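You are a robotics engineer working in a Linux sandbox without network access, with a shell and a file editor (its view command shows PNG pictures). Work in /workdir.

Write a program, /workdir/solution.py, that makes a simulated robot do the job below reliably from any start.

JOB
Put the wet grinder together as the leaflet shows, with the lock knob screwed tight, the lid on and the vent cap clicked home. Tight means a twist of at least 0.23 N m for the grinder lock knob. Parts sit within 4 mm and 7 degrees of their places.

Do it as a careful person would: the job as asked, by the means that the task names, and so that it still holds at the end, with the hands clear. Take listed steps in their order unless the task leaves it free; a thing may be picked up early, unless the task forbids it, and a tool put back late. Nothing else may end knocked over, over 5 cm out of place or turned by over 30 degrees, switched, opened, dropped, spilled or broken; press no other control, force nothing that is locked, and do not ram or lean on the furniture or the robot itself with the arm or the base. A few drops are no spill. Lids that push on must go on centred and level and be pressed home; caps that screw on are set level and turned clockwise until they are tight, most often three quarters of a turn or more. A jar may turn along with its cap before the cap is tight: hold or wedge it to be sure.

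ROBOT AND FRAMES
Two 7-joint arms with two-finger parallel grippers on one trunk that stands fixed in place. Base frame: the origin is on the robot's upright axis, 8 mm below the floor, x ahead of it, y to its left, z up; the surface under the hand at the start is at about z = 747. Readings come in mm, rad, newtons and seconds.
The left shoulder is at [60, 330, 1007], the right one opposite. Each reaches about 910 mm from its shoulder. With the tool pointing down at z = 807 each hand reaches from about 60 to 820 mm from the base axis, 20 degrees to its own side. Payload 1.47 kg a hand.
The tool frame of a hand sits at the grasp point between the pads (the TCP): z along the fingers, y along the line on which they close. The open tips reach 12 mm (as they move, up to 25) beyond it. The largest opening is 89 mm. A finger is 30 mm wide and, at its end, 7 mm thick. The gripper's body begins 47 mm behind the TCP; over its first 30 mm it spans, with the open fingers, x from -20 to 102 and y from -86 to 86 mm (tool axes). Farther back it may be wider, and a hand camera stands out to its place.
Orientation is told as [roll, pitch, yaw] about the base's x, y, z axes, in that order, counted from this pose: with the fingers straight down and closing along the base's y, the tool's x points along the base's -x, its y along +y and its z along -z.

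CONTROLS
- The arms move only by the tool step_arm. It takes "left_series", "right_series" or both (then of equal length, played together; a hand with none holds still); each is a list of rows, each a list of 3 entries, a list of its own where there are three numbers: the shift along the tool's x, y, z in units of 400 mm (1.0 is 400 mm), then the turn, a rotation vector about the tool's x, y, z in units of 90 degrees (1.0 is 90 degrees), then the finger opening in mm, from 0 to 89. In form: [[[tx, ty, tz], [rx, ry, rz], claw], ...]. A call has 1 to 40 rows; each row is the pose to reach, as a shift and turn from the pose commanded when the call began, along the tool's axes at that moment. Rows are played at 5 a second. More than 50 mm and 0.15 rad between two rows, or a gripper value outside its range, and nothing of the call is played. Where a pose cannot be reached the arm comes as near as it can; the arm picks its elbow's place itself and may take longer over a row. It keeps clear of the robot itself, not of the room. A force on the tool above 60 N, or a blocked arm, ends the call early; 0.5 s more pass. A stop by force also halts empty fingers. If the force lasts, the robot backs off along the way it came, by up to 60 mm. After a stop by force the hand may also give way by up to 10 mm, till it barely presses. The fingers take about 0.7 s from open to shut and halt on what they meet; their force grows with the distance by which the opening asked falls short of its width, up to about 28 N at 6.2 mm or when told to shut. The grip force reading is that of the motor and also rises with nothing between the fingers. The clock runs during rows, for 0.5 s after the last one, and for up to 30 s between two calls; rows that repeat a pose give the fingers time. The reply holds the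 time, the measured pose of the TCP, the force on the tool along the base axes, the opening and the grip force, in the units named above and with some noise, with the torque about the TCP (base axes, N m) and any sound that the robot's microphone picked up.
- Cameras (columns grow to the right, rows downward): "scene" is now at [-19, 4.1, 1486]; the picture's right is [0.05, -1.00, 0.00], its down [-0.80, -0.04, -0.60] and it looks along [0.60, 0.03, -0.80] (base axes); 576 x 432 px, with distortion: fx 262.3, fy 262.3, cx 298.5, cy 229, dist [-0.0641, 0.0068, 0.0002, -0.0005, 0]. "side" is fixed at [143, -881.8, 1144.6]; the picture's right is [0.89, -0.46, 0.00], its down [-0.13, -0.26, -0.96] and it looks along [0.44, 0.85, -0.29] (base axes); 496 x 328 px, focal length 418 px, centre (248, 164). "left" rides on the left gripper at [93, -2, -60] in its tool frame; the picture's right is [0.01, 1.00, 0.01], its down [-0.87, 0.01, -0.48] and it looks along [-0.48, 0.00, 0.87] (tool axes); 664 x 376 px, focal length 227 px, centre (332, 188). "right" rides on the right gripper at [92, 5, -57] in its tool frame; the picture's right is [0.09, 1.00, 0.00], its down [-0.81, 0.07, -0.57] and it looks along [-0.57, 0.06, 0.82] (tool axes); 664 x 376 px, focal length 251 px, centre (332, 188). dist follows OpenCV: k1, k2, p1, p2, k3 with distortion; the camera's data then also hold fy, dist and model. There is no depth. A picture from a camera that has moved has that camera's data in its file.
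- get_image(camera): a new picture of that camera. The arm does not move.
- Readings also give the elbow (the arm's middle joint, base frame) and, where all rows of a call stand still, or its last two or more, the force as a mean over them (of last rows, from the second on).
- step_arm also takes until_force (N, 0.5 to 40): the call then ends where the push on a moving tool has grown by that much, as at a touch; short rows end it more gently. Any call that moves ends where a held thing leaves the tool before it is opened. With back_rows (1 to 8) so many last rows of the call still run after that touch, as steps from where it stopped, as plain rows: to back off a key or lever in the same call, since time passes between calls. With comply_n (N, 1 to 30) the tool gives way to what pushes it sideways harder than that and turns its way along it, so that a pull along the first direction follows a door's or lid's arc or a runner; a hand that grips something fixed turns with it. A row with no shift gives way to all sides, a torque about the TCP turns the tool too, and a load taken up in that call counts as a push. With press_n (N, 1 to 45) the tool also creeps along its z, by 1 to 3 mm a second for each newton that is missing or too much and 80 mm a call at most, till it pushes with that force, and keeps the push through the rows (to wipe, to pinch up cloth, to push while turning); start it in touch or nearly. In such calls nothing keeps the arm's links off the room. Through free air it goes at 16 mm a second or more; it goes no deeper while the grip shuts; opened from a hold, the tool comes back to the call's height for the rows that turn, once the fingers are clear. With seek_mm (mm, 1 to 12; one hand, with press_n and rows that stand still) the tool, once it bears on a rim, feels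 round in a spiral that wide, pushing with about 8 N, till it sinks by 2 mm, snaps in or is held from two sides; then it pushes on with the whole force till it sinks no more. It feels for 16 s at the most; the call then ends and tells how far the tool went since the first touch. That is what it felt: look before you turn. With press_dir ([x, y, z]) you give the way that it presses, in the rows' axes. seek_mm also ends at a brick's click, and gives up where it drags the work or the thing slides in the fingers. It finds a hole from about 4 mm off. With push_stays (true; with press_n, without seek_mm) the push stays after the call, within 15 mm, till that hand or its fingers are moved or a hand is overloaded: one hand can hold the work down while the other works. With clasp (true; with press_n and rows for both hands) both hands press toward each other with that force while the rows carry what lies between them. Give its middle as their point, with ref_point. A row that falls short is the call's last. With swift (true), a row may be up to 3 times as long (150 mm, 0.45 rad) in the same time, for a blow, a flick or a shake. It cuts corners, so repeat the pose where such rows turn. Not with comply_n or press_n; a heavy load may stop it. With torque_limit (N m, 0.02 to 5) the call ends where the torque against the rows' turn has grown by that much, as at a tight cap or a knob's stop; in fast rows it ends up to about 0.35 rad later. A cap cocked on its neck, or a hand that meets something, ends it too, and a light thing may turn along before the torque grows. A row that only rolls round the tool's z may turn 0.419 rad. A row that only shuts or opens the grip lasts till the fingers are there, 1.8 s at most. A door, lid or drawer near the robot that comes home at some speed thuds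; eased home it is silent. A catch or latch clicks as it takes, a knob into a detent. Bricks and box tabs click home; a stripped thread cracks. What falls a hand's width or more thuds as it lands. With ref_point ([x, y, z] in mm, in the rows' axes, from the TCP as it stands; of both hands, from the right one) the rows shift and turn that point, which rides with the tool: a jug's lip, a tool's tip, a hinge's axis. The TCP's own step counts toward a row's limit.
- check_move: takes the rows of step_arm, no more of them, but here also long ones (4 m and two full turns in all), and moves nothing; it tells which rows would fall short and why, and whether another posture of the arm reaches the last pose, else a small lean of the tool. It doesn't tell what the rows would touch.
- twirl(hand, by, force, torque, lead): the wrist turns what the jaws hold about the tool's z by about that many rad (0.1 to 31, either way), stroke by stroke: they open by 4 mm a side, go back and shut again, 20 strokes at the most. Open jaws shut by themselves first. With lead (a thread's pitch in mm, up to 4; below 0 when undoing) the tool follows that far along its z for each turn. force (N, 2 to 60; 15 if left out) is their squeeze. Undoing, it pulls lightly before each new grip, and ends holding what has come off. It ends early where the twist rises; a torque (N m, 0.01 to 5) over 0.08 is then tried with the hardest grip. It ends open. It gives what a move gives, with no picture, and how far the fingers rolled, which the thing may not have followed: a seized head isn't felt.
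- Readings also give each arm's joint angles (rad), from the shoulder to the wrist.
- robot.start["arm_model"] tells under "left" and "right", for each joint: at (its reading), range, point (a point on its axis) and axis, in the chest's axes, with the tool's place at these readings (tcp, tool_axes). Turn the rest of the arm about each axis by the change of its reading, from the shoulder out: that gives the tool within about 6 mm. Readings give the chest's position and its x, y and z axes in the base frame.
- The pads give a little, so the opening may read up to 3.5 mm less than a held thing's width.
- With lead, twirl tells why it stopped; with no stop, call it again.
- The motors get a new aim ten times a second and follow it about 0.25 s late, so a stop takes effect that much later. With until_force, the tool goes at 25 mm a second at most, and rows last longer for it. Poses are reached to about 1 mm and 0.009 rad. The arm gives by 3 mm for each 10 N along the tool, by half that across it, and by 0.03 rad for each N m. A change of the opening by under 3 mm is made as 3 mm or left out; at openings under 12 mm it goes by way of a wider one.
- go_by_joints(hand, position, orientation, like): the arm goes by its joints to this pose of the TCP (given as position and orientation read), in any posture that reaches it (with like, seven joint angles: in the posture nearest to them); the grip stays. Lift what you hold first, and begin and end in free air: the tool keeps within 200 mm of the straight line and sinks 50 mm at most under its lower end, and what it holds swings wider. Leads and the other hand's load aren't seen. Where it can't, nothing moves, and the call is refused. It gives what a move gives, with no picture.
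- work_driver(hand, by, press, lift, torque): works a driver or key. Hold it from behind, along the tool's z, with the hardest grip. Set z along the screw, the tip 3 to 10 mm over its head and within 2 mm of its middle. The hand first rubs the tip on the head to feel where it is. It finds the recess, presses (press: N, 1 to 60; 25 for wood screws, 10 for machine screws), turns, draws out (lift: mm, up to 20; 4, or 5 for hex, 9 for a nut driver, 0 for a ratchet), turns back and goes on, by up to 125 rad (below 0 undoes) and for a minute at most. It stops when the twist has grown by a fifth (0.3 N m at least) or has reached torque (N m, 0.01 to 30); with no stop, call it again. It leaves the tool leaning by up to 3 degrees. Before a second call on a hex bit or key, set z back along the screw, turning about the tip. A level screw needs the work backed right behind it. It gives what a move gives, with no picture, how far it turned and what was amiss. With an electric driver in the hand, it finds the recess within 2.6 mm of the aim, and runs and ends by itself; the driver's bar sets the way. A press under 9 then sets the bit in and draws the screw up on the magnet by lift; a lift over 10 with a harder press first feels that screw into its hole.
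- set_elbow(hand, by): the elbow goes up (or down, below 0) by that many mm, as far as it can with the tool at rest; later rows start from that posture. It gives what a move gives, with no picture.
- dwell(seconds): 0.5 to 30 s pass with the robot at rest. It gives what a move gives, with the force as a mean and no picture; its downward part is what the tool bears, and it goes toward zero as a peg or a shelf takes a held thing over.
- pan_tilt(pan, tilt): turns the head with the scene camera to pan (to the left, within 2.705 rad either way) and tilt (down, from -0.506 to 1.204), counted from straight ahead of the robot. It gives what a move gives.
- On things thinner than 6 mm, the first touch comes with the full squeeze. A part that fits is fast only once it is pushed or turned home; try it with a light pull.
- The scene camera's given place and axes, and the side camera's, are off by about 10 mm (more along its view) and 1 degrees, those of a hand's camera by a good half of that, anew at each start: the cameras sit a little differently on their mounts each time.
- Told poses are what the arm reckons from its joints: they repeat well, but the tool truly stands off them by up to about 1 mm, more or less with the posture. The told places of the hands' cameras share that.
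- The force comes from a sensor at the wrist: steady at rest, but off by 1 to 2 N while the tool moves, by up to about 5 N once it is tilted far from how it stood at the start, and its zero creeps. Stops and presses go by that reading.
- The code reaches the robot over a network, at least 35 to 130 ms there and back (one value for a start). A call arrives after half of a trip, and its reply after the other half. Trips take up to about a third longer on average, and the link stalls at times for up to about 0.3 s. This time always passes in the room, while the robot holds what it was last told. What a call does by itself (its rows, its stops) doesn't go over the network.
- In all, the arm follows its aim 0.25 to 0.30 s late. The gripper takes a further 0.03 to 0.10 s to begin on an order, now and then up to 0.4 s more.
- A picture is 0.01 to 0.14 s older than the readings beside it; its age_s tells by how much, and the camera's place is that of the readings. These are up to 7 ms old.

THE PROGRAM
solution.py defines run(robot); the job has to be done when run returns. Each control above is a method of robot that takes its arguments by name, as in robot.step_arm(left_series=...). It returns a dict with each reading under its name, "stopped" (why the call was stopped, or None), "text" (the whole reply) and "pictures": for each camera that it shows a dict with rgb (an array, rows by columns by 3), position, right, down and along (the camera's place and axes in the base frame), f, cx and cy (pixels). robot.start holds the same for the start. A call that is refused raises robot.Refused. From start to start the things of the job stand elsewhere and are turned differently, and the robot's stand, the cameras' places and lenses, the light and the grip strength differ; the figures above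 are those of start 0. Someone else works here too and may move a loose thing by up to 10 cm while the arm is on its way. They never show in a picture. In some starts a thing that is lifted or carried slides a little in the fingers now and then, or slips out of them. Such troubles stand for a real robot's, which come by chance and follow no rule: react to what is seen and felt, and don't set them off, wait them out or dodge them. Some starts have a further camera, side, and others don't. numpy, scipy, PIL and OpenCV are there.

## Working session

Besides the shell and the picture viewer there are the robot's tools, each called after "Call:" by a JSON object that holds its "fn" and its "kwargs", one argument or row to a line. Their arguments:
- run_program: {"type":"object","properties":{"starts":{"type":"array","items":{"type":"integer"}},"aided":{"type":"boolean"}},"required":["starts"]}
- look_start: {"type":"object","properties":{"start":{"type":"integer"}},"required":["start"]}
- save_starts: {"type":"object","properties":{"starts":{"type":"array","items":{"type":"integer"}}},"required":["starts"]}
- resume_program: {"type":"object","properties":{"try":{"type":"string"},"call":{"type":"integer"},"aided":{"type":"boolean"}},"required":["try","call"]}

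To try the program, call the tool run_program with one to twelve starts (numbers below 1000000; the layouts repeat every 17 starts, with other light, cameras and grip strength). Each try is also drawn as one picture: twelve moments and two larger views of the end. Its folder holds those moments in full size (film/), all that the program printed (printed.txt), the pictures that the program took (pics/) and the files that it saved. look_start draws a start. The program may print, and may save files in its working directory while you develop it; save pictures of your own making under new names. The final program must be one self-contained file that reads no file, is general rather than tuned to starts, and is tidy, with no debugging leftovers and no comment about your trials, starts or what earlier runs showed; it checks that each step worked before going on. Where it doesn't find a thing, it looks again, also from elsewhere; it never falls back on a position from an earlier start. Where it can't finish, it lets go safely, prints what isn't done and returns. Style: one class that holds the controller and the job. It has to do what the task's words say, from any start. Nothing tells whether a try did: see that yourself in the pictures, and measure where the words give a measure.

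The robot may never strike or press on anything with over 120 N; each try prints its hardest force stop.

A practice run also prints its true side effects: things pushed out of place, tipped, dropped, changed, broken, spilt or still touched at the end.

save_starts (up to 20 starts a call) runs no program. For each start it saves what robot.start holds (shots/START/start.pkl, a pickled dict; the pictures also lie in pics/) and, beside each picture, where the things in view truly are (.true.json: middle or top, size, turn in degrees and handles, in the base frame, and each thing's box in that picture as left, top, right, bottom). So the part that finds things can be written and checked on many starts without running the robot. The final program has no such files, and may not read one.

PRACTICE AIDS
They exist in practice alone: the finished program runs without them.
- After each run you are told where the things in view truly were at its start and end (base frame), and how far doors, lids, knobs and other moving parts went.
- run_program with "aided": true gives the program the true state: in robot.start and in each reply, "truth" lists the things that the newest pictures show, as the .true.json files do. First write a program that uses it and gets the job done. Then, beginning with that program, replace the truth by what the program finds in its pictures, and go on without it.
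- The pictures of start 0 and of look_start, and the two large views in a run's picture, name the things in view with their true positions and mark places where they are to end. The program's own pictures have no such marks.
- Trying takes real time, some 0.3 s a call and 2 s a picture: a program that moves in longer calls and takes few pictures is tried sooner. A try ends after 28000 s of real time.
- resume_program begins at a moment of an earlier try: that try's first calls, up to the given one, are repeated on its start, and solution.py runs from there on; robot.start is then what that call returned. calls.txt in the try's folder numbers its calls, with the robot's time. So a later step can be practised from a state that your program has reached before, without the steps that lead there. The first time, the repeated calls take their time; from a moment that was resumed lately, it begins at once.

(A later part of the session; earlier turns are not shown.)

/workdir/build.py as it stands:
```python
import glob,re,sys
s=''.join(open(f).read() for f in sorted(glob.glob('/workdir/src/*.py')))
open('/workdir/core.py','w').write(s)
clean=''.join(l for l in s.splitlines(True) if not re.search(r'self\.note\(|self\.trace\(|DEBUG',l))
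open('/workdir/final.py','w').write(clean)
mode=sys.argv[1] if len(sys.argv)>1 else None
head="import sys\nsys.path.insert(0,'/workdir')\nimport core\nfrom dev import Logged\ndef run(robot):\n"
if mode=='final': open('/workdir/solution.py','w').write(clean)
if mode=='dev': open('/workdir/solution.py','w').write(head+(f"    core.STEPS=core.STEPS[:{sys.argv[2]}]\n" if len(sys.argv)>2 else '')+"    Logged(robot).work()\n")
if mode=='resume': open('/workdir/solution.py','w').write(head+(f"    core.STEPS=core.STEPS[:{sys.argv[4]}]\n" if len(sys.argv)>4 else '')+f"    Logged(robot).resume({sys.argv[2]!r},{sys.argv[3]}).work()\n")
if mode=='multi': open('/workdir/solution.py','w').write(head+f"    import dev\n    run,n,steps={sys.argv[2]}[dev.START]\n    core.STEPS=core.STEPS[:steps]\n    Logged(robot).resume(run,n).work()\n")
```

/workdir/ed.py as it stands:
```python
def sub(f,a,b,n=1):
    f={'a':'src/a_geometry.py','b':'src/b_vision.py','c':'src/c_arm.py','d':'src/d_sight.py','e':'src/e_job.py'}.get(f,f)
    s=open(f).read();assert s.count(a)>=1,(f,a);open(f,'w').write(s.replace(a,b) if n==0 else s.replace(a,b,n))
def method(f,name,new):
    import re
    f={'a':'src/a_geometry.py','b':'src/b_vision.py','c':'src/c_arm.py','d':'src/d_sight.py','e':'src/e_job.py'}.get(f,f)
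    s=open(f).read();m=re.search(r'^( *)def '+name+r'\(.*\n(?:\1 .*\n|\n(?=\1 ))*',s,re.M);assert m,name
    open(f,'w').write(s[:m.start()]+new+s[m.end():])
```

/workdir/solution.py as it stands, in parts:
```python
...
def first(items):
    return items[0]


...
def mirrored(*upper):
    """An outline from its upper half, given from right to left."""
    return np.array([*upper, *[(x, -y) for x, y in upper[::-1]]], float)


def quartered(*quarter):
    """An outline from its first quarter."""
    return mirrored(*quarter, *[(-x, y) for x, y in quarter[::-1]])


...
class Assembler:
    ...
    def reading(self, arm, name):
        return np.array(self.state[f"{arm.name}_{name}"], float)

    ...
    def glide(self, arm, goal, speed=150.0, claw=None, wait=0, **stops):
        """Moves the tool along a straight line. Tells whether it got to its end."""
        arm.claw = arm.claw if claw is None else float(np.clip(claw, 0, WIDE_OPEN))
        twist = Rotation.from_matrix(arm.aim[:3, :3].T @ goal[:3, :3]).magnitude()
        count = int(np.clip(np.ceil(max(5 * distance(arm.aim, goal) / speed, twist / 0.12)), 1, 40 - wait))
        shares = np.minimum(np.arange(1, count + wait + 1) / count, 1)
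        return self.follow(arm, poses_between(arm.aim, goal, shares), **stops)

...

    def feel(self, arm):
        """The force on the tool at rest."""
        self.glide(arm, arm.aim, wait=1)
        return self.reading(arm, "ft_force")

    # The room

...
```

```bash
cd /workdir && python - <<'E'
from ed import *
sub('b','''def quartered(*first):
    """An outline from its first quarter."""
    return mirrored(*first, *[(-x, y) for x, y in first[::-1]])''','''def quartered(*quarter):
    """An outline from its first quarter."""
    return mirrored(*quarter, *[(-x, y) for x, y in quarter[::-1]])''')
E
python build.py final && grep -n "105" solution.py | head -3; python - <<'E'
import ast,re,collections
s=open('/workdir/solution.py').read()
t=ast.parse(s)
names=set()
for n in ast.walk(t):
    if isinstance(n,(ast.FunctionDef,ast.ClassDef)): names.add(n.name)
for n in t.body:
    if isinstance(n,ast.Assign):
        for x in ast.walk(n.targets[0]):
            if isinstance(x,ast.Name): names.add(x.id)
for n in sorted(names):
    if len(re.findall(r'\b'+n+r'\b',s))<2: print('unused',n)
print(len(re.findall(r'self\.feel\(',s)))
E
grep -n "DEBUG\|dev drop\|self.trace\|self.note" solution.py; sed -n 112,125p solution.py
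```

```text
34:    (240, -25, 105, 230, 70, 0), (260, -25, 85, 230, 160, 0), (285, -25, 60, 230, 260, 0),
101:           "wiper": [("x", side * angle) for side in (1, -1) for angle in (7, 18, 28, 38, 50, 72, 90, 105)]}
230:    taper = (-45 - body[:, 2]) / 105
unused __init__
unused feel
unused run
0
         "keeper", "spring", "collar", "knob", "vent", "lid")
SLOTS = {"stone": (90, -90), "wiper": (0, 180)}
FASTENINGS = {"knob": 1, "vent": 3}
SEARCH_ORDER = ("drum", "wiper", "wiper", "keeper", "bush", "seal", "lid", "holder", "stone", "stone",
                "coupling", "vent", "knob", "collar", "spring")

# How far a fit may move a part: shifts, turns and scale.
LEVEL, LEANING, TILTED = (5, 5, 0, 0, 0, 8, 0), (5, 5, 0, 1, 0, 8, 0), (5, 5, 1.5, 5, 5, 8, 0)


def first(items):
    return items[0]
```

```bash
cd /workdir && grep -n "feel(" dev.py fake.py; python - <<'E'
from ed import *
sub('c','''    def feel(self, arm):
        """The force on the tool at rest."""
        self.glide(arm, arm.aim, wait=1)
        return self.reading(arm, "ft_force")

''','')
E
python build.py final && python -c "import solution" && cp solution.py final_v1.py && md5sum solution.py
```

```text
1a9426d7ee0b6db2655066eac8aa2251  solution.py
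```

Call:
{"fn": "run_program", "kwargs": {
  "starts": [100,101,102,103,104,105,106,107,108,109,110,111],
  "aided": false
}}

```text
start 100: the program ran to its end; ended at 1506 s after 584 calls; force stops 0; side effects: none; picture: runs/033_start100/film.png
truly, at the start (base frame, mm): blue shaft seal middle [521.0, 341.0, 750.0], turned 158.0 degrees; black drive coupling middle [510.0, 200.0, 752.0], turned 130.0 degrees; steel grinder drum middle [772.0, 289.0, 790.0], turned 80.0 degrees; red thrust bush middle [453.0, 146.0, 750.0], turned -162.0 degrees; white stone holder middle [447.0, 62.0, 771.0], turned 152.0 degrees; roller stone middle [561.0, 112.0, 775.0], turned -7.0 degrees; blue batter wiper middle [539.0, -83.0, 776.0], turned 180.0 degrees; roller stone middle [549.0, 22.0, 775.0], turned 173.0 degrees; blue batter wiper middle [537.0, -142.0, 776.0], turned 159.0 degrees; yellow keeper disc middle [410.0, -323.0, 749.0], turned -6.0 degrees; pressure spring middle [686.0, -248.0, 754.0], turned 11.0 degrees; brass spring collar middle [639.0, -220.0, 749.0], turned 89.0 degrees; clear grinder lid middle [653.0, -410.0, 766.0], turned -108.0 degrees; grinder lock knob middle [491.0, -287.0, 756.0], turned -161.0 degrees; white vent cap middle [486.0, -195.0, 751.0], turned -79.0 degrees; green work board middle [623.0, -32.0, 745.0], turned -97.0 degrees
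truly, at the end (base frame, mm): blue shaft seal middle [708.0, -5.0, 802.0], turned -157.0 degrees; black drive coupling middle [708.0, -5.0, 816.0], turned -52.0 degrees; steel grinder drum middle [708.0, -5.0, 871.0], turned 160.0 degrees; red thrust bush middle [707.0, -5.0, 849.0], turned -44.0 degrees; white stone holder middle [708.0, -5.0, 882.0], turned 85.0 degrees; roller stone middle [705.0, -50.0, 874.0], turned -5.0 degrees; blue batter wiper middle [539.0, -110.0, 760.0], turned 173.0 degrees; roller stone middle [713.0, 41.0, 874.0], turned 175.0 degrees; blue batter wiper middle [757.0, -8.0, 878.0], turned -5.0 degrees; yellow keeper disc middle [410.0, -323.0, 749.0], turned -6.0 degrees; pressure spring middle [686.0, -248.0, 754.0], turned 11.0 degrees; brass spring collar middle [639.0, -221.0, 749.0], turned 89.0 degrees; clear grinder lid middle [653.0, -410.0, 766.0], turned -108.0 degrees; grinder lock knob middle [492.0, -287.0, 756.0], turned -162.0 degrees; white vent cap middle [486.0, -195.0, 751.0], turned -78.0 degrees
Trying again: the wiper is not where it was.
Trying again: there is no hold on the wiper.
Trying again: the wiper slipped out of the fingers.
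Trying again: there is no hold on the wiper.
Trying again: there is no hold on the wiper.
Trying again: there is no hold on the wiper.
Trying again: there is no hold on the wiper.
Trying again: there is no hold on the wiper.
Trying again: there is no hold on the wiper.
Trying again: there is no hold on the wiper.
Trying again: there is no hold on the wiper.
Trying again: there is no hold on the wiper.
Trying again: there is no hold on the wiper.
Trying again: there is no hold on the wiper.
Stopped: the wiper could not be put on. Not done: wiper, keeper, spring, collar, knob, vent, lid.

start 101: the program ran to its end; ended at 1199 s after 737 calls; force stops 0; side effects: none; picture: runs/033_start101/film.png
truly, at the start (base frame, mm): blue shaft seal middle [549.0, 237.0, 758.0], turned -29.0 degrees; black drive coupling middle [385.0, 394.0, 757.0], turned 163.0 degrees; steel grinder drum middle [669.0, 294.0, 799.0], turned 45.0 degrees; red thrust bush middle [406.0, 279.0, 758.0], turned -42.0 degrees; white stone holder middle [576.0, 475.0, 768.0], turned 90.0 degrees; roller stone middle [498.0, 189.0, 784.0], turned -3.0 degrees; blue batter wiper middle [484.0, -4.0, 784.0], turned 179.0 degrees; roller stone middle [490.0, 105.0, 784.0], turned 175.0 degrees; blue batter wiper middle [484.0, -36.0, 785.0], turned 175.0 degrees; yellow keeper disc middle [492.0, -112.0, 757.0], turned -155.0 degrees; pressure spring middle [609.0, -145.0, 763.0], turned -102.0 degrees; brass spring collar middle [373.0, -186.0, 757.0], turned -26.0 degrees; clear grinder lid middle [608.0, -316.0, 774.0], turned -38.0 degrees; grinder lock knob middle [451.0, -188.0, 764.0], turned 83.0 degrees; white vent cap middle [410.0, -282.0, 760.0], turned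 154.0 degrees; green work board middle [567.0, 53.0, 753.0], turned -95.0 degrees
truly, at the end (base frame, mm): black drive coupling middle [652.0, 84.0, 825.0], turned -5.0 degrees; steel grinder drum middle [653.0, 84.0, 881.0], turned 54.0 degrees; red thrust bush middle [653.0, 85.0, 858.0], turned -18.0 degrees; white stone holder middle [653.0, 84.0, 892.0], turned 82.0 degrees; roller stone middle [659.0, 130.0, 884.0], turned -8.0 degrees; blue batter wiper middle [604.0, 90.0, 888.0], turned 172.0 degrees; roller stone middle [646.0, 37.0, 884.0], turned -7.0 degrees; blue batter wiper middle [702.0, 77.0, 888.0], turned -8.0 degrees; yellow keeper disc middle [653.0, 85.0, 925.0], turned -115.0 degrees; pressure spring middle [652.0, 84.0, 941.0], turned -155.0 degrees; brass spring collar middle [652.0, 84.0, 957.0], turned -106.0 degrees; clear grinder lid middle [652.0, 84.0, 942.0], turned -62.0 degrees; grinder lock knob middle [653.0, 84.0, 974.0], turned 156.0 degrees; white vent cap middle [639.0, -64.0, 892.0], turned 85.0 degrees; green checked napkin middle [573.0, -554.0, 759.0], its own corners [[680.0, -589.0, 741.0], [669.0, -488.0, 741.0], [484.0, -537.0, 741.0], [580.0, -671.0, 744.0]], 29% lying open
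Trying again: the seal is not where it was.
The grinder is put together.

start 102: the program ran to its end; ended at 1043 s after 608 calls; force stops 0; side effects: none; picture: runs/033_start102/film.png
truly, at the start (base frame, mm): blue shaft seal middle [533.0, 343.0, 764.0], turned 130.0 degrees; black drive coupling middle [377.0, 147.0, 764.0], turned -71.0 degrees; steel grinder drum middle [698.0, 341.0, 805.0], turned 119.0 degrees; red thrust bush middle [440.0, 281.0, 764.0], turned 101.0 degrees; white stone holder middle [529.0, 211.0, 786.0], turned 165.0 degrees; roller stone middle [503.0, 106.0, 790.0], turned -1.0 degrees; blue batter wiper middle [507.0, -55.0, 790.0], turned -178.0 degrees; roller stone middle [501.0, 16.0, 790.0], turned 179.0 degrees; blue batter wiper middle [505.0, -122.0, 791.0], turned 179.0 degrees; yellow keeper disc middle [422.0, -343.0, 764.0], turned -62.0 degrees; pressure spring middle [470.0, -336.0, 769.0], turned -67.0 degrees; brass spring collar middle [535.0, -434.0, 753.0], turned -107.0 degrees; clear grinder lid middle [663.0, -310.0, 780.0], turned 108.0 degrees; grinder lock knob middle [368.0, -166.0, 761.0], turned -19.0 degrees; white vent cap middle [437.0, -273.0, 766.0], turned 66.0 degrees; wet grinder base middle [659.0, -41.0, 868.0], turned -91.0 degrees
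truly, at the end (base frame, mm): blue shaft seal middle [660.0, 7.0, 816.0], turned 134.0 degrees; black drive coupling middle [660.0, 6.0, 830.0], turned 14.0 degrees; steel grinder drum middle [659.0, 7.0, 884.0], turned 152.0 degrees; red thrust bush middle [660.0, 7.0, 863.0], turned 147.0 degrees; white stone holder middle [660.0, 6.0, 895.0], turned -90.0 degrees; roller stone middle [662.0, -40.0, 888.0], turned 2.0 degrees; blue batter wiper middle [612.0, 7.0, 891.0], turned 180.0 degrees; roller stone middle [661.0, 52.0, 888.0], turned 179.0 degrees; blue batter wiper middle [709.0, 7.0, 891.0], turned 0.0 degrees; yellow keeper disc middle [660.0, 7.0, 928.0], turned 70.0 degrees; pressure spring middle [660.0, 7.0, 943.0], turned 52.0 degrees; brass spring collar middle [660.0, 7.0, 959.0], turned -5.0 degrees; clear grinder lid middle [660.0, 7.0, 944.0], turned -179.0 degrees; grinder lock knob middle [660.0, 6.0, 976.0], turned 178.0 degrees; white vent cap middle [658.0, -139.0, 896.0], turned 114.0 degrees
The grinder is put together.

start 103: the program ran to its end; ended at 1398 s after 909 calls; force stops 0; side effects: none; picture: runs/033_start103/film.png
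truly, at the start (base frame, mm): blue shaft seal middle [458.0, 40.0, 754.0], turned 105.0 degrees; black drive coupling middle [633.0, 196.0, 760.0], turned 118.0 degrees; steel grinder drum middle [807.0, 283.0, 799.0], turned 121.0 degrees; red thrust bush middle [542.0, 338.0, 757.0], turned 169.0 degrees; white stone holder middle [513.0, 245.0, 779.0], turned -131.0 degrees; roller stone middle [592.0, 102.0, 783.0], turned -4.0 degrees; blue batter wiper middle [592.0, -118.0, 784.0], turned 165.0 degrees; roller stone middle [586.0, -3.0, 783.0], turned 177.0 degrees; blue batter wiper middle [582.0, -159.0, 784.0], turned 176.0 degrees; yellow keeper disc middle [600.0, -222.0, 756.0], turned -156.0 degrees; pressure spring middle [582.0, -434.0, 762.0], turned -139.0 degrees; brass spring collar middle [476.0, -337.0, 756.0], turned 133.0 degrees; clear grinder lid middle [733.0, -356.0, 774.0], turned -99.0 degrees; grinder lock knob middle [514.0, -466.0, 752.0], turned -3.0 degrees; white vent cap middle [574.0, -320.0, 759.0], turned -143.0 degrees
truly, at the end (base frame, mm): blue shaft seal middle [751.0, -19.0, 811.0], turned -120.0 degrees; black drive coupling middle [752.0, -20.0, 825.0], turned -110.0 degrees; steel grinder drum middle [751.0, -19.0, 882.0], turned 41.0 degrees; red thrust bush middle [751.0, -19.0, 859.0], turned -148.0 degrees; white stone holder middle [751.0, -19.0, 894.0], turned 83.0 degrees; roller stone middle [747.0, -67.0, 886.0], turned -3.0 degrees; blue batter wiper middle [801.0, -26.0, 889.0], turned -7.0 degrees; roller stone middle [760.0, 28.0, 886.0], turned 168.0 degrees; blue batter wiper middle [701.0, -14.0, 889.0], turned 173.0 degrees; yellow keeper disc middle [751.0, -19.0, 927.0], turned 124.0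 degrees; pressure spring middle [752.0, -19.0, 944.0], turned -144.0 degrees; brass spring collar middle [752.0, -20.0, 960.0], turned -127.0 degrees; clear grinder lid middle [752.0, -20.0, 945.0], turned -103.0 degrees; grinder lock knob middle [751.0, -19.0, 978.0], turned 147.0 degrees; white vent cap middle [742.0, -171.0, 894.0], turned -126.0 degrees
Trying again: the coupling is not where it was.
The grinder is put together.

start 104: the program ran to its end; ended at 1130 s after 666 calls; force stops 0; side effects: none; picture: runs/033_start104/film.png
truly, at the start (base frame, mm): blue shaft seal middle [444.0, 394.0, 752.0], turned 59.0 degrees; black drive coupling middle [335.0, 175.0, 754.0], turned 63.0 degrees; steel grinder drum middle [623.0, 357.0, 792.0], turned -165.0 degrees; red thrust bush middle [300.0, 280.0, 740.0], turned -51.0 degrees; white stone holder middle [443.0, 319.0, 773.0], turned 145.0 degrees; roller stone middle [449.0, 158.0, 777.0], turned 4.0 degrees; blue batter wiper middle [467.0, -22.0, 778.0], turned -176.0 degrees; roller stone middle [455.0, 68.0, 777.0], turned -176.0 degrees; blue batter wiper middle [454.0, -49.0, 777.0], turned -178.0 degrees; yellow keeper disc middle [453.0, -290.0, 751.0], turned 123.0 degrees; pressure spring middle [634.0, -192.0, 756.0], turned -134.0 degrees; brass spring collar middle [359.0, -212.0, 751.0], turned 150.0 degrees; clear grinder lid middle [634.0, -366.0, 765.0], turned -123.0 degrees; grinder lock knob middle [344.0, -276.0, 748.0], turned 171.0 degrees; white vent cap middle [453.0, -122.0, 753.0], turned -96.0 degrees; wet grinder base middle [617.0, 25.0, 855.0], turned -86.0 degrees
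truly, at the end (base frame, mm): black drive coupling middle [614.0, 71.0, 817.0], turned -134.0 degrees; steel grinder drum middle [614.0, 71.0, 871.0], turned -11.0 degrees; red thrust bush middle [614.0, 71.0, 849.0], turned -125.0 degrees; white stone holder middle [614.0, 71.0, 882.0], turned -92.0 degrees; roller stone middle [614.0, 25.0, 875.0], turned 2.0 degrees; blue batter wiper middle [662.0, 70.0, 878.0], turned -2.0 degrees; roller stone middle [614.0, 117.0, 875.0], turned -178.0 degrees; blue batter wiper middle [566.0, 72.0, 878.0], turned 178.0 degrees; yellow keeper disc middle [614.0, 72.0, 914.0], turned 15.0 degrees; pressure spring middle [615.0, 71.0, 930.0], turned -165.0 degrees; brass spring collar middle [614.0, 71.0, 945.0], turned 58.0 degrees; clear grinder lid middle [615.0, 71.0, 931.0], turned -27.0 degrees; grinder lock knob middle [614.0, 71.0, 962.0], turned 108.0 degrees; white vent cap middle [623.0, -73.0, 883.0], turned -137.0 degrees
The grinder is put together.

start 105: the program ran to its end; ended at 1176 s after 711 calls; force stops 0; side effects: none; picture: runs/033_start105/film.png
truly, at the start (base frame, mm): blue shaft seal middle [425.0, 162.0, 749.0], turned 14.0 degrees; black drive coupling middle [364.0, 333.0, 746.0], turned 163.0 degrees; steel grinder drum middle [709.0, 354.0, 790.0], turned -149.0 degrees; red thrust bush middle [357.0, 173.0, 743.0], turned -179.0 degrees; white stone holder middle [380.0, 108.0, 771.0], turned -56.0 degrees; roller stone middle [497.0, 147.0, 774.0], turned -2.0 degrees; blue batter wiper middle [499.0, -23.0, 775.0], turned 174.0 degrees; roller stone middle [495.0, 56.0, 774.0], turned 178.0 degrees; blue batter wiper middle [497.0, -84.0, 776.0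], turned 178.0 degrees; yellow keeper disc middle [490.0, -169.0, 748.0], turned 115.0 degrees; pressure spring middle [409.0, -201.0, 754.0], turned -87.0 degrees; brass spring collar middle [525.0, -356.0, 748.0], turned -98.0 degrees; clear grinder lid middle [676.0, -257.0, 765.0], turned -175.0 degrees; grinder lock knob middle [499.0, -311.0, 755.0], turned -152.0 degrees; white vent cap middle [411.0, -104.0, 751.0], turned 89.0 degrees; green work board middle [574.0, 9.0, 744.0], turned -92.0 degrees
truly, at the end (base frame, mm): blue shaft seal middle [656.0, 45.0, 801.0], turned -17.0 degrees; black drive coupling middle [655.0, 44.0, 815.0], turned 103.0 degrees; steel grinder drum middle [656.0, 45.0, 870.0], turned -149.0 degrees; red thrust bush middle [656.0, 45.0, 848.0], turned 162.0 degrees; white stone holder middle [656.0, 45.0, 882.0], turned -97.0 degrees; roller stone middle [651.0, -2.0, 874.0], turned 176.0 degrees; blue batter wiper middle [705.0, 38.0, 878.0], turned -7.0 degrees; roller stone middle [660.0, 91.0, 874.0], turned 177.0 degrees; blue batter wiper middle [607.0, 51.0, 878.0], turned 173.0 degrees; yellow keeper disc middle [655.0, 45.0, 914.0], turned 1.0 degrees; pressure spring middle [656.0, 44.0, 930.0], turned 177.0 degrees; brass spring collar middle [656.0, 44.0, 946.0], turned -3.0 degrees; clear grinder lid middle [656.0, 44.0, 931.0], turned -111.0 degrees; grinder lock knob middle [656.0, 45.0, 963.0], turned -124.0 degrees; white vent cap middle [652.0, -103.0, 882.0], turned 43.0 degrees
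Trying again: the holder is not where it was.
The grinder is put together.

start 106: the program ran to its end; ended at 1112 s after 670 calls; force stops 0; side effects: none; picture: runs/033_start106/film.png
truly, at the start (base frame, mm): blue shaft seal middle [401.0, 243.0, 748.0], turned 163.0 degrees; black drive coupling middle [373.0, 361.0, 740.0], turned -125.0 degrees; steel grinder drum middle [594.0, 335.0, 788.0], turned -173.0 degrees; red thrust bush middle [290.0, 321.0, 737.0], turned -176.0 degrees; white stone holder middle [321.0, 233.0, 770.0], turned -12.0 degrees; roller stone middle [450.0, 102.0, 773.0], turned 5.0 degrees; blue batter wiper middle [462.0, -62.0, 774.0], turned -165.0 degrees; roller stone middle [458.0, 12.0, 773.0], turned -175.0 degrees; blue batter wiper middle [473.0, -109.0, 774.0], turned -167.0 degrees; yellow keeper disc middle [510.0, -277.0, 748.0], turned 172.0 degrees; pressure spring middle [402.0, -348.0, 753.0], turned -123.0 degrees; brass spring collar middle [408.0, -414.0, 748.0], turned -87.0 degrees; clear grinder lid middle [681.0, -276.0, 764.0], turned -5.0 degrees; grinder lock knob middle [391.0, -180.0, 755.0], turned 3.0 degrees; white vent cap middle [551.0, -387.0, 750.0], turned -172.0 degrees; wet grinder base middle [621.0, -27.0, 852.0], turned -85.0 degrees
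truly, at the end (base frame, mm): blue shaft seal middle [618.0, 20.0, 800.0], turned 158.0 degrees; black drive coupling middle [618.0, 19.0, 814.0], turned -130.0 degrees; steel grinder drum middle [618.0, 20.0, 868.0], turned 174.0 degrees; red thrust bush middle [618.0, 20.0, 846.0], turned -13.0 degrees; white stone holder middle [618.0, 19.0, 879.0], turned -90.0 degrees; roller stone middle [619.0, -27.0, 872.0], turned 1.0 degrees; blue batter wiper middle [667.0, 19.0, 875.0], turned 0.0 degrees; roller stone middle [616.0, 65.0, 872.0], turned -176.0 degrees; blue batter wiper middle [570.0, 19.0, 875.0], turned -180.0 degrees; yellow keeper disc middle [618.0, 19.0, 911.0], turned 68.0 degrees; pressure spring middle [619.0, 19.0, 927.0], turned 14.0 degrees; brass spring collar middle [619.0, 19.0, 942.0], turned 48.0 degrees; clear grinder lid middle [619.0, 20.0, 928.0], turned 62.0 degrees; grinder lock knob middle [618.0, 20.0, 960.0], turned -134.0 degrees; white vent cap middle [631.0, -126.0, 880.0], turned -152.0 degrees
The grinder is put together.

start 107: the program ran to its end; ended at 1278 s after 786 calls; force stops 0; side effects: none; picture: runs/033_start107/film.png
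truly, at the start (base frame, mm): blue shaft seal middle [364.0, 140.0, 752.0], turned 55.0 degrees; black drive coupling middle [472.0, 307.0, 766.0], turned -7.0 degrees; steel grinder drum middle [679.0, 235.0, 804.0], turned -94.0 degrees; red thrust bush middle [481.0, 219.0, 764.0], turned 94.0 degrees; white stone holder middle [508.0, 152.0, 785.0], turned 14.0 degrees; roller stone middle [515.0, 77.0, 789.0], turned 10.0 degrees; blue batter wiper middle [554.0, -122.0, 790.0], turned -166.0 degrees; roller stone middle [533.0, -20.0, 789.0], turned -169.0 degrees; blue batter wiper middle [561.0, -149.0, 790.0], turned -170.0 degrees; yellow keeper disc middle [600.0, -243.0, 763.0], turned 62.0 degrees; pressure spring middle [522.0, -277.0, 768.0], turned 48.0 degrees; brass spring collar middle [523.0, -404.0, 763.0], turned 164.0 degrees; clear grinder lid middle [749.0, -342.0, 780.0], turned 66.0 degrees; grinder lock knob middle [578.0, -350.0, 770.0], turned -150.0 degrees; white vent cap middle [636.0, -455.0, 754.0], turned -39.0 degrees
truly, at the end (base frame, mm): blue shaft seal middle [691.0, 8.0, 816.0], turned 47.0 degrees; black drive coupling middle [691.0, 8.0, 830.0], turned 25.0 degrees; steel grinder drum middle [691.0, 9.0, 885.0], turned -52.0 degrees; red thrust bush middle [692.0, 9.0, 863.0], turned 128.0 degrees; white stone holder middle [691.0, 8.0, 896.0], turned 94.0 degrees; roller stone middle [696.0, -38.0, 889.0], turned 9.0 degrees; blue batter wiper middle [642.0, 4.0, 892.0], turned -176.0 degrees; roller stone middle [686.0, 55.0, 889.0], turned -173.0 degrees; blue batter wiper middle [740.0, 12.0, 892.0], turned 4.0 degrees; yellow keeper disc middle [691.0, 8.0, 929.0], turned -28.0 degrees; pressure spring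 middle [691.0, 8.0, 944.0], turned -24.0 degrees; brass spring collar middle [691.0, 8.0, 960.0], turned -105.0 degrees; clear grinder lid middle [690.0, 8.0, 946.0], turned 127.0 degrees; grinder lock knob middle [691.0, 8.0, 978.0], turned 150.0 degrees; white vent cap middle [716.0, -137.0, 897.0], turned 31.0 degrees
The grinder is put together.

start 108: the program ran to its end; ended at 1127 s after 675 calls; force stops 0; side effects: none; picture: runs/033_start108/film.png
truly, at the start (base frame, mm): blue shaft seal middle [360.0, 137.0, 751.0], turned 170.0 degrees; black drive coupling middle [419.0, 357.0, 753.0], turned -43.0 degrees; steel grinder drum middle [584.0, 317.0, 791.0], turned -107.0 degrees; red thrust bush middle [327.0, -84.0, 745.0], turned -170.0 degrees; white stone holder middle [444.0, 188.0, 772.0], turned 106.0 degrees; roller stone middle [438.0, 108.0, 776.0], turned 5.0 degrees; blue batter wiper middle [466.0, -34.0, 776.0], turned -175.0 degrees; roller stone middle [449.0, 35.0, 776.0], turned -172.0 degrees; blue batter wiper middle [475.0, -83.0, 776.0], turned -171.0 degrees; yellow keeper disc middle [529.0, -408.0, 739.0], turned 173.0 degrees; pressure spring middle [550.0, -224.0, 755.0], turned 101.0 degrees; brass spring collar middle [558.0, -307.0, 750.0], turned -65.0 degrees; clear grinder lid middle [672.0, -263.0, 767.0], turned -176.0 degrees; grinder lock knob middle [512.0, -297.0, 757.0], turned 104.0 degrees; white vent cap middle [407.0, -325.0, 752.0], turned 144.0 degrees; green work board middle [534.0, 3.0, 746.0], turned -82.0 degrees
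truly, at the end (base frame, mm): blue shaft seal middle [608.0, 52.0, 802.0], turned 10.0 degrees; black drive coupling middle [608.0, 52.0, 816.0], turned -69.0 degrees; steel grinder drum middle [608.0, 52.0, 870.0], turned -127.0 degrees; red thrust bush middle [608.0, 52.0, 849.0], turned -120.0 degrees; white stone holder middle [608.0, 52.0, 881.0], turned 95.0 degrees; roller stone middle [614.0, 7.0, 874.0], turned 10.0 degrees; blue batter wiper middle [656.0, 57.0, 878.0], turned 5.0 degrees; roller stone middle [603.0, 98.0, 874.0], turned -172.0 degrees; blue batter wiper middle [560.0, 48.0, 878.0], turned -175.0 degrees; yellow keeper disc middle [608.0, 52.0, 914.0], turned -77.0 degrees; pressure spring middle [609.0, 52.0, 929.0], turned 164.0 degrees; brass spring collar middle [608.0, 51.0, 945.0], turned -49.0 degrees; clear grinder lid middle [608.0, 51.0, 931.0], turned 173.0 degrees; grinder lock knob middle [608.0, 52.0, 962.0], turned 65.0 degrees; white vent cap middle [629.0, -92.0, 882.0], turned -102.0 degrees
Trying again: the knob is not where it was.
The grinder is put together.

start 109: the program ran to its end; ended at 1139 s after 644 calls; force stops 0; side effects: none; picture: runs/033_start109/film.png
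truly, at the start (base frame, mm): blue shaft seal middle [526.0, 200.0, 761.0], turned 13.0 degrees; black drive coupling middle [479.0, 283.0, 759.0], turned -66.0 degrees; steel grinder drum middle [727.0, 158.0, 804.0], turned 74.0 degrees; red thrust bush middle [389.0, 224.0, 761.0], turned 124.0 degrees; white stone holder middle [511.0, 73.0, 784.0], turned 84.0 degrees; roller stone middle [463.0, 6.0, 788.0], turned -11.0 degrees; blue batter wiper middle [432.0, -182.0, 789.0], turned 169.0 degrees; roller stone middle [441.0, -103.0, 788.0], turned 169.0 degrees; blue batter wiper middle [423.0, -216.0, 789.0], turned 160.0 degrees; yellow keeper disc middle [316.0, -243.0, 761.0], turned 107.0 degrees; pressure spring middle [303.0, -342.0, 766.0], turned 54.0 degrees; brass spring collar middle [302.0, -507.0, 761.0], turned 108.0 degrees; clear grinder lid middle [565.0, -457.0, 778.0], turned -171.0 degrees; grinder lock knob middle [312.0, -409.0, 768.0], turned 93.0 degrees; white vent cap middle [427.0, -335.0, 763.0], turned -60.0 degrees; green work board middle [517.0, -149.0, 756.0], turned -101.0 degrees
truly, at the end (base frame, mm): blue shaft seal middle [607.0, -127.0, 815.0], turned 42.0 degrees; black drive coupling middle [607.0, -127.0, 830.0], turned 92.0 degrees; steel grinder drum middle [608.0, -127.0, 887.0], turned 94.0 degrees; red thrust bush middle [608.0, -126.0, 864.0], turned 170.0 degrees; white stone holder middle [608.0, -127.0, 899.0], turned 75.0 degrees; roller stone middle [596.0, -174.0, 891.0], turned -13.0 degrees; blue batter wiper middle [657.0, -140.0, 895.0], turned -15.0 degrees; roller stone middle [621.0, -80.0, 891.0], turned 165.0 degrees; blue batter wiper middle [558.0, -114.0, 895.0], turned 165.0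 degrees; yellow keeper disc middle [608.0, -127.0, 933.0], turned -160.0 degrees; pressure spring middle [608.0, -127.0, 949.0], turned -152.0 degrees; brass spring collar middle [608.0, -127.0, 966.0], turned -89.0 degrees; clear grinder lid middle [608.0, -126.0, 951.0], turned -72.0 degrees; grinder lock knob middle [607.0, -127.0, 984.0], turned -86.0 degrees; white vent cap middle [577.0, -277.0, 900.0], turned -135.0 degrees; green checked napkin middle [458.0, -753.0, 761.0], its own corners [[561.0, -799.0, 744.0], [560.0, -697.0, 744.0], [371.0, -726.0, 744.0], [453.0, -870.0, 747.0]], 29% lying open
Trying again: the wiper is not where it was.
The grinder is put together.

start 110: the program ran to its end; ended at 1165 s after 693 calls; force stops 0; side effects: none; picture: runs/033_start110/film.png
truly, at the start (base frame, mm): blue shaft seal middle [472.0, 290.0, 751.0], turned -126.0 degrees; black drive coupling middle [560.0, 437.0, 742.0], turned -31.0 degrees; steel grinder drum middle [757.0, 333.0, 794.0], turned 48.0 degrees; red thrust bush middle [457.0, 412.0, 751.0], turned 157.0 degrees; white stone holder middle [416.0, 241.0, 774.0], turned -171.0 degrees; roller stone middle [505.0, 158.0, 778.0], turned -7.0 degrees; blue batter wiper middle [494.0, -20.0, 778.0], turned 171.0 degrees; roller stone middle [492.0, 74.0, 778.0], turned -179.0 degrees; blue batter wiper middle [480.0, -82.0, 779.0], turned 173.0 degrees; yellow keeper disc middle [355.0, -324.0, 751.0], turned 110.0 degrees; pressure spring middle [359.0, -123.0, 756.0], turned 0.0 degrees; brass spring collar middle [350.0, -241.0, 751.0], turned -3.0 degrees; clear grinder lid middle [625.0, -315.0, 768.0], turned 137.0 degrees; grinder lock knob middle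 [456.0, -262.0, 758.0], turned 124.0 degrees; white vent cap middle [467.0, -382.0, 753.0], turned 155.0 degrees; wet grinder base middle [652.0, -15.0, 861.0], turned -97.0 degrees
truly, at the end (base frame, mm): blue shaft seal middle [659.0, 35.0, 806.0], turned -83.0 degrees; black drive coupling middle [659.0, 34.0, 821.0], turned 129.0 degrees; steel grinder drum middle [659.0, 35.0, 878.0], turned 136.0 degrees; red thrust bush middle [659.0, 35.0, 855.0], turned -64.0 degrees; white stone holder middle [659.0, 34.0, 890.0], turned 79.0 degrees; roller stone middle [666.0, 83.0, 882.0], turned 173.0 degrees; blue batter wiper middle [608.0, 43.0, 886.0], turned 169.0 degrees; roller stone middle [652.0, -14.0, 882.0], turned -6.0 degrees; blue batter wiper middle [709.0, 25.0, 886.0], turned -11.0 degrees; yellow keeper disc middle [659.0, 35.0, 924.0], turned -145.0 degrees; pressure spring middle [659.0, 35.0, 941.0], turned -103.0 degrees; brass spring collar middle [659.0, 35.0, 957.0], turned -109.0 degrees; clear grinder lid middle [658.0, 34.0, 942.0], turned 141.0 degrees; grinder lock knob middle [659.0, 35.0, 975.0], turned 123.0 degrees; white vent cap middle [639.0, -118.0, 891.0], turned 144.0 degrees; green checked napkin middle [552.0, -601.0, 751.0], its own corners [[657.0, -640.0, 734.0], [650.0, -538.0, 734.0], [463.0, -580.0, 734.0], [555.0, -717.0, 736.0]], 29% lying open
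The grinder is put together.

start 111: the program ran to its end; ended at 1183 s after 726 calls; force stops 0; side effects: none; picture: runs/033_start111/film.png
truly, at the start (base frame, mm): blue shaft seal middle [462.0, 280.0, 753.0], turned 138.0 degrees; black drive coupling middle [389.0, -335.0, 756.0], turned 59.0 degrees; steel grinder drum middle [611.0, 253.0, 795.0], turned 95.0 degrees; red thrust bush middle [312.0, 81.0, 753.0], turned 115.0 degrees; white stone holder middle [347.0, 225.0, 775.0], turned -27.0 degrees; roller stone middle [430.0, 152.0, 779.0], turned -2.0 degrees; blue batter wiper middle [420.0, -12.0, 780.0], turned -166.0 degrees; roller stone middle [426.0, 49.0, 779.0], turned 174.0 degrees; blue batter wiper middle [429.0, -82.0, 780.0], turned 178.0 degrees; yellow keeper disc middle [400.0, -146.0, 753.0], turned 117.0 degrees; pressure spring middle [333.0, -270.0, 758.0], turned 87.0 degrees; brass spring collar middle [325.0, -187.0, 753.0], turned -17.0 degrees; clear grinder lid middle [577.0, -315.0, 770.0], turned -44.0 degrees; grinder lock knob middle [324.0, -118.0, 760.0], turned 167.0 degrees; white vent cap middle [438.0, 383.0, 755.0], turned 152.0 degrees; wet grinder base middle [588.0, -1.0, 860.0], turned -92.0 degrees
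truly, at the end (base frame, mm): black drive coupling middle [591.0, 48.0, 820.0], turned -118.0 degrees; steel grinder drum middle [591.0, 48.0, 876.0], turned 87.0 degrees; red thrust bush middle [590.0, 49.0, 854.0], turned -78.0 degrees; white stone holder middle [590.0, 47.0, 887.0], turned -95.0 degrees; roller stone middle [592.0, 94.0, 880.0], turned 180.0 degrees; blue batter wiper middle [640.0, 42.0, 883.0], turned -5.0 degrees; roller stone middle [588.0, 1.0, 880.0], turned -3.0 degrees; blue batter wiper middle [541.0, 52.0, 883.0], turned 175.0 degrees; yellow keeper disc middle [590.0, 48.0, 921.0], turned 19.0 degrees; pressure spring middle [591.0, 48.0, 936.0], turned -12.0 degrees; brass spring collar middle [590.0, 48.0, 952.0], turned -127.0 degrees; clear grinder lid middle [592.0, 49.0, 938.0], turned -91.0 degrees; grinder lock knob middle [590.0, 48.0, 970.0], turned -11.0 degrees; white vent cap middle [585.0, -101.0, 888.0], turned 45.0 degrees; green checked napkin middle [547.0, -594.0, 754.0], its own corners [[655.0, -623.0, 736.0], [638.0, -522.0, 736.0], [456.0, -582.0, 736.0], [560.0, -710.0, 739.0]], 29% lying open
Trying again: the holder slipped out of the fingers.
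The grinder is put together.
```

```bash
cd /workdir; ls runs/033_start103 runs/033_start103/film; ls runs/033_start103/pics | head -8; ls runs/033_start103/pics | wc -l; head -c 1500 runs/033_start103/calls.txt
```

```text
runs/033_start103:
calls.txt
film
film.png
pics
printed.txt
solution.py

runs/033_start103/film:
00_0s.png
01_40s.png
02_116s.png
03_164s.png
04_235s.png
05_323s.png
06_496s.png
07_692s.png
08_852s.png
09_995s.png
10_1225s.png
11_1398s.png
000_left.json
000_left.png
000_right.json
000_right.png
000_scene.json
000_scene.png
000_side.json
000_side.png
162
1 3.6 s go_by_joints
2 7.0 s go_by_joints
3 8.7 s go_by_joints
4 9.8 s dwell
5 9.8 s get_image
6 13.1 s go_by_joints
7 14.2 s dwell
8 14.2 s get_image
9 17.5 s go_by_joints
10 19.4 s go_by_joints
11 20.4 s dwell
12 20.5 s get_image
13 22.3 s go_by_joints
14 23.3 s dwell
15 23.4 s get_image
16 25.4 s go_by_joints
17 26.5 s dwell
18 26.6 s get_image
19 28.8 s go_by_joints
20 29.9 s dwell
21 29.9 s get_image
22 32.1 s go_by_joints
23 34.5 s go_by_joints
24 35.5 s dwell
25 35.6 s get_image
26 39.6 s go_by_joints
27 40.7 s dwell
28 40.8 s get_image
29 44.1 s go_by_joints
30 46.1 s go_by_joints
31 47.1 s dwell
32 47.2 s get_image
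33 49.1 s go_by_joints
34 50.2 s dwell
35 50.3 s get_image
36 52.0 s go_by_joints
37 53.1 s dwell
38 53.2 s get_image
39 55.5 s go_by_joints
40 56.5 s dwell
41 56.6 s get_image
42 58.8 s go_by_joints
43 90.0 s step_arm
44 93.8 s go_by_joints
45 94.8 s go_by_joints
46 95.9 s dwell
47 96.0 s get_image
48 97.4 s step_arm
49 98.5 s dwell
50 98.5 s get_image
51 100.2 s step_arm
52 101.2 s step_arm
53 103.1 s step_arm
54 104.1 s step_arm
55 105.0 s step_arm
56 109.5 s go_by_joints
57 112.0 s go_by_joints
58 113.0 s dwell
59 113.1 s get_image
60 114.3 s step_arm
61 115.7 s step_arm
62 116.9 s step_arm
63 118.5 s step_arm
64 121.2 s step_arm
65 123.3 s step_arm
66 124.3 s step_arm
67 126.2 s step_arm
68 128.2 s step_arm
69 130.2 s step_arm
70 132.2 s step_arm
71 134.2 s step_arm
72 136.2 s step_arm
73 138.2 s step_arm
74 140.1 s step_arm
75 142.1 s step_arm
76 144# Notes (dev only)
```

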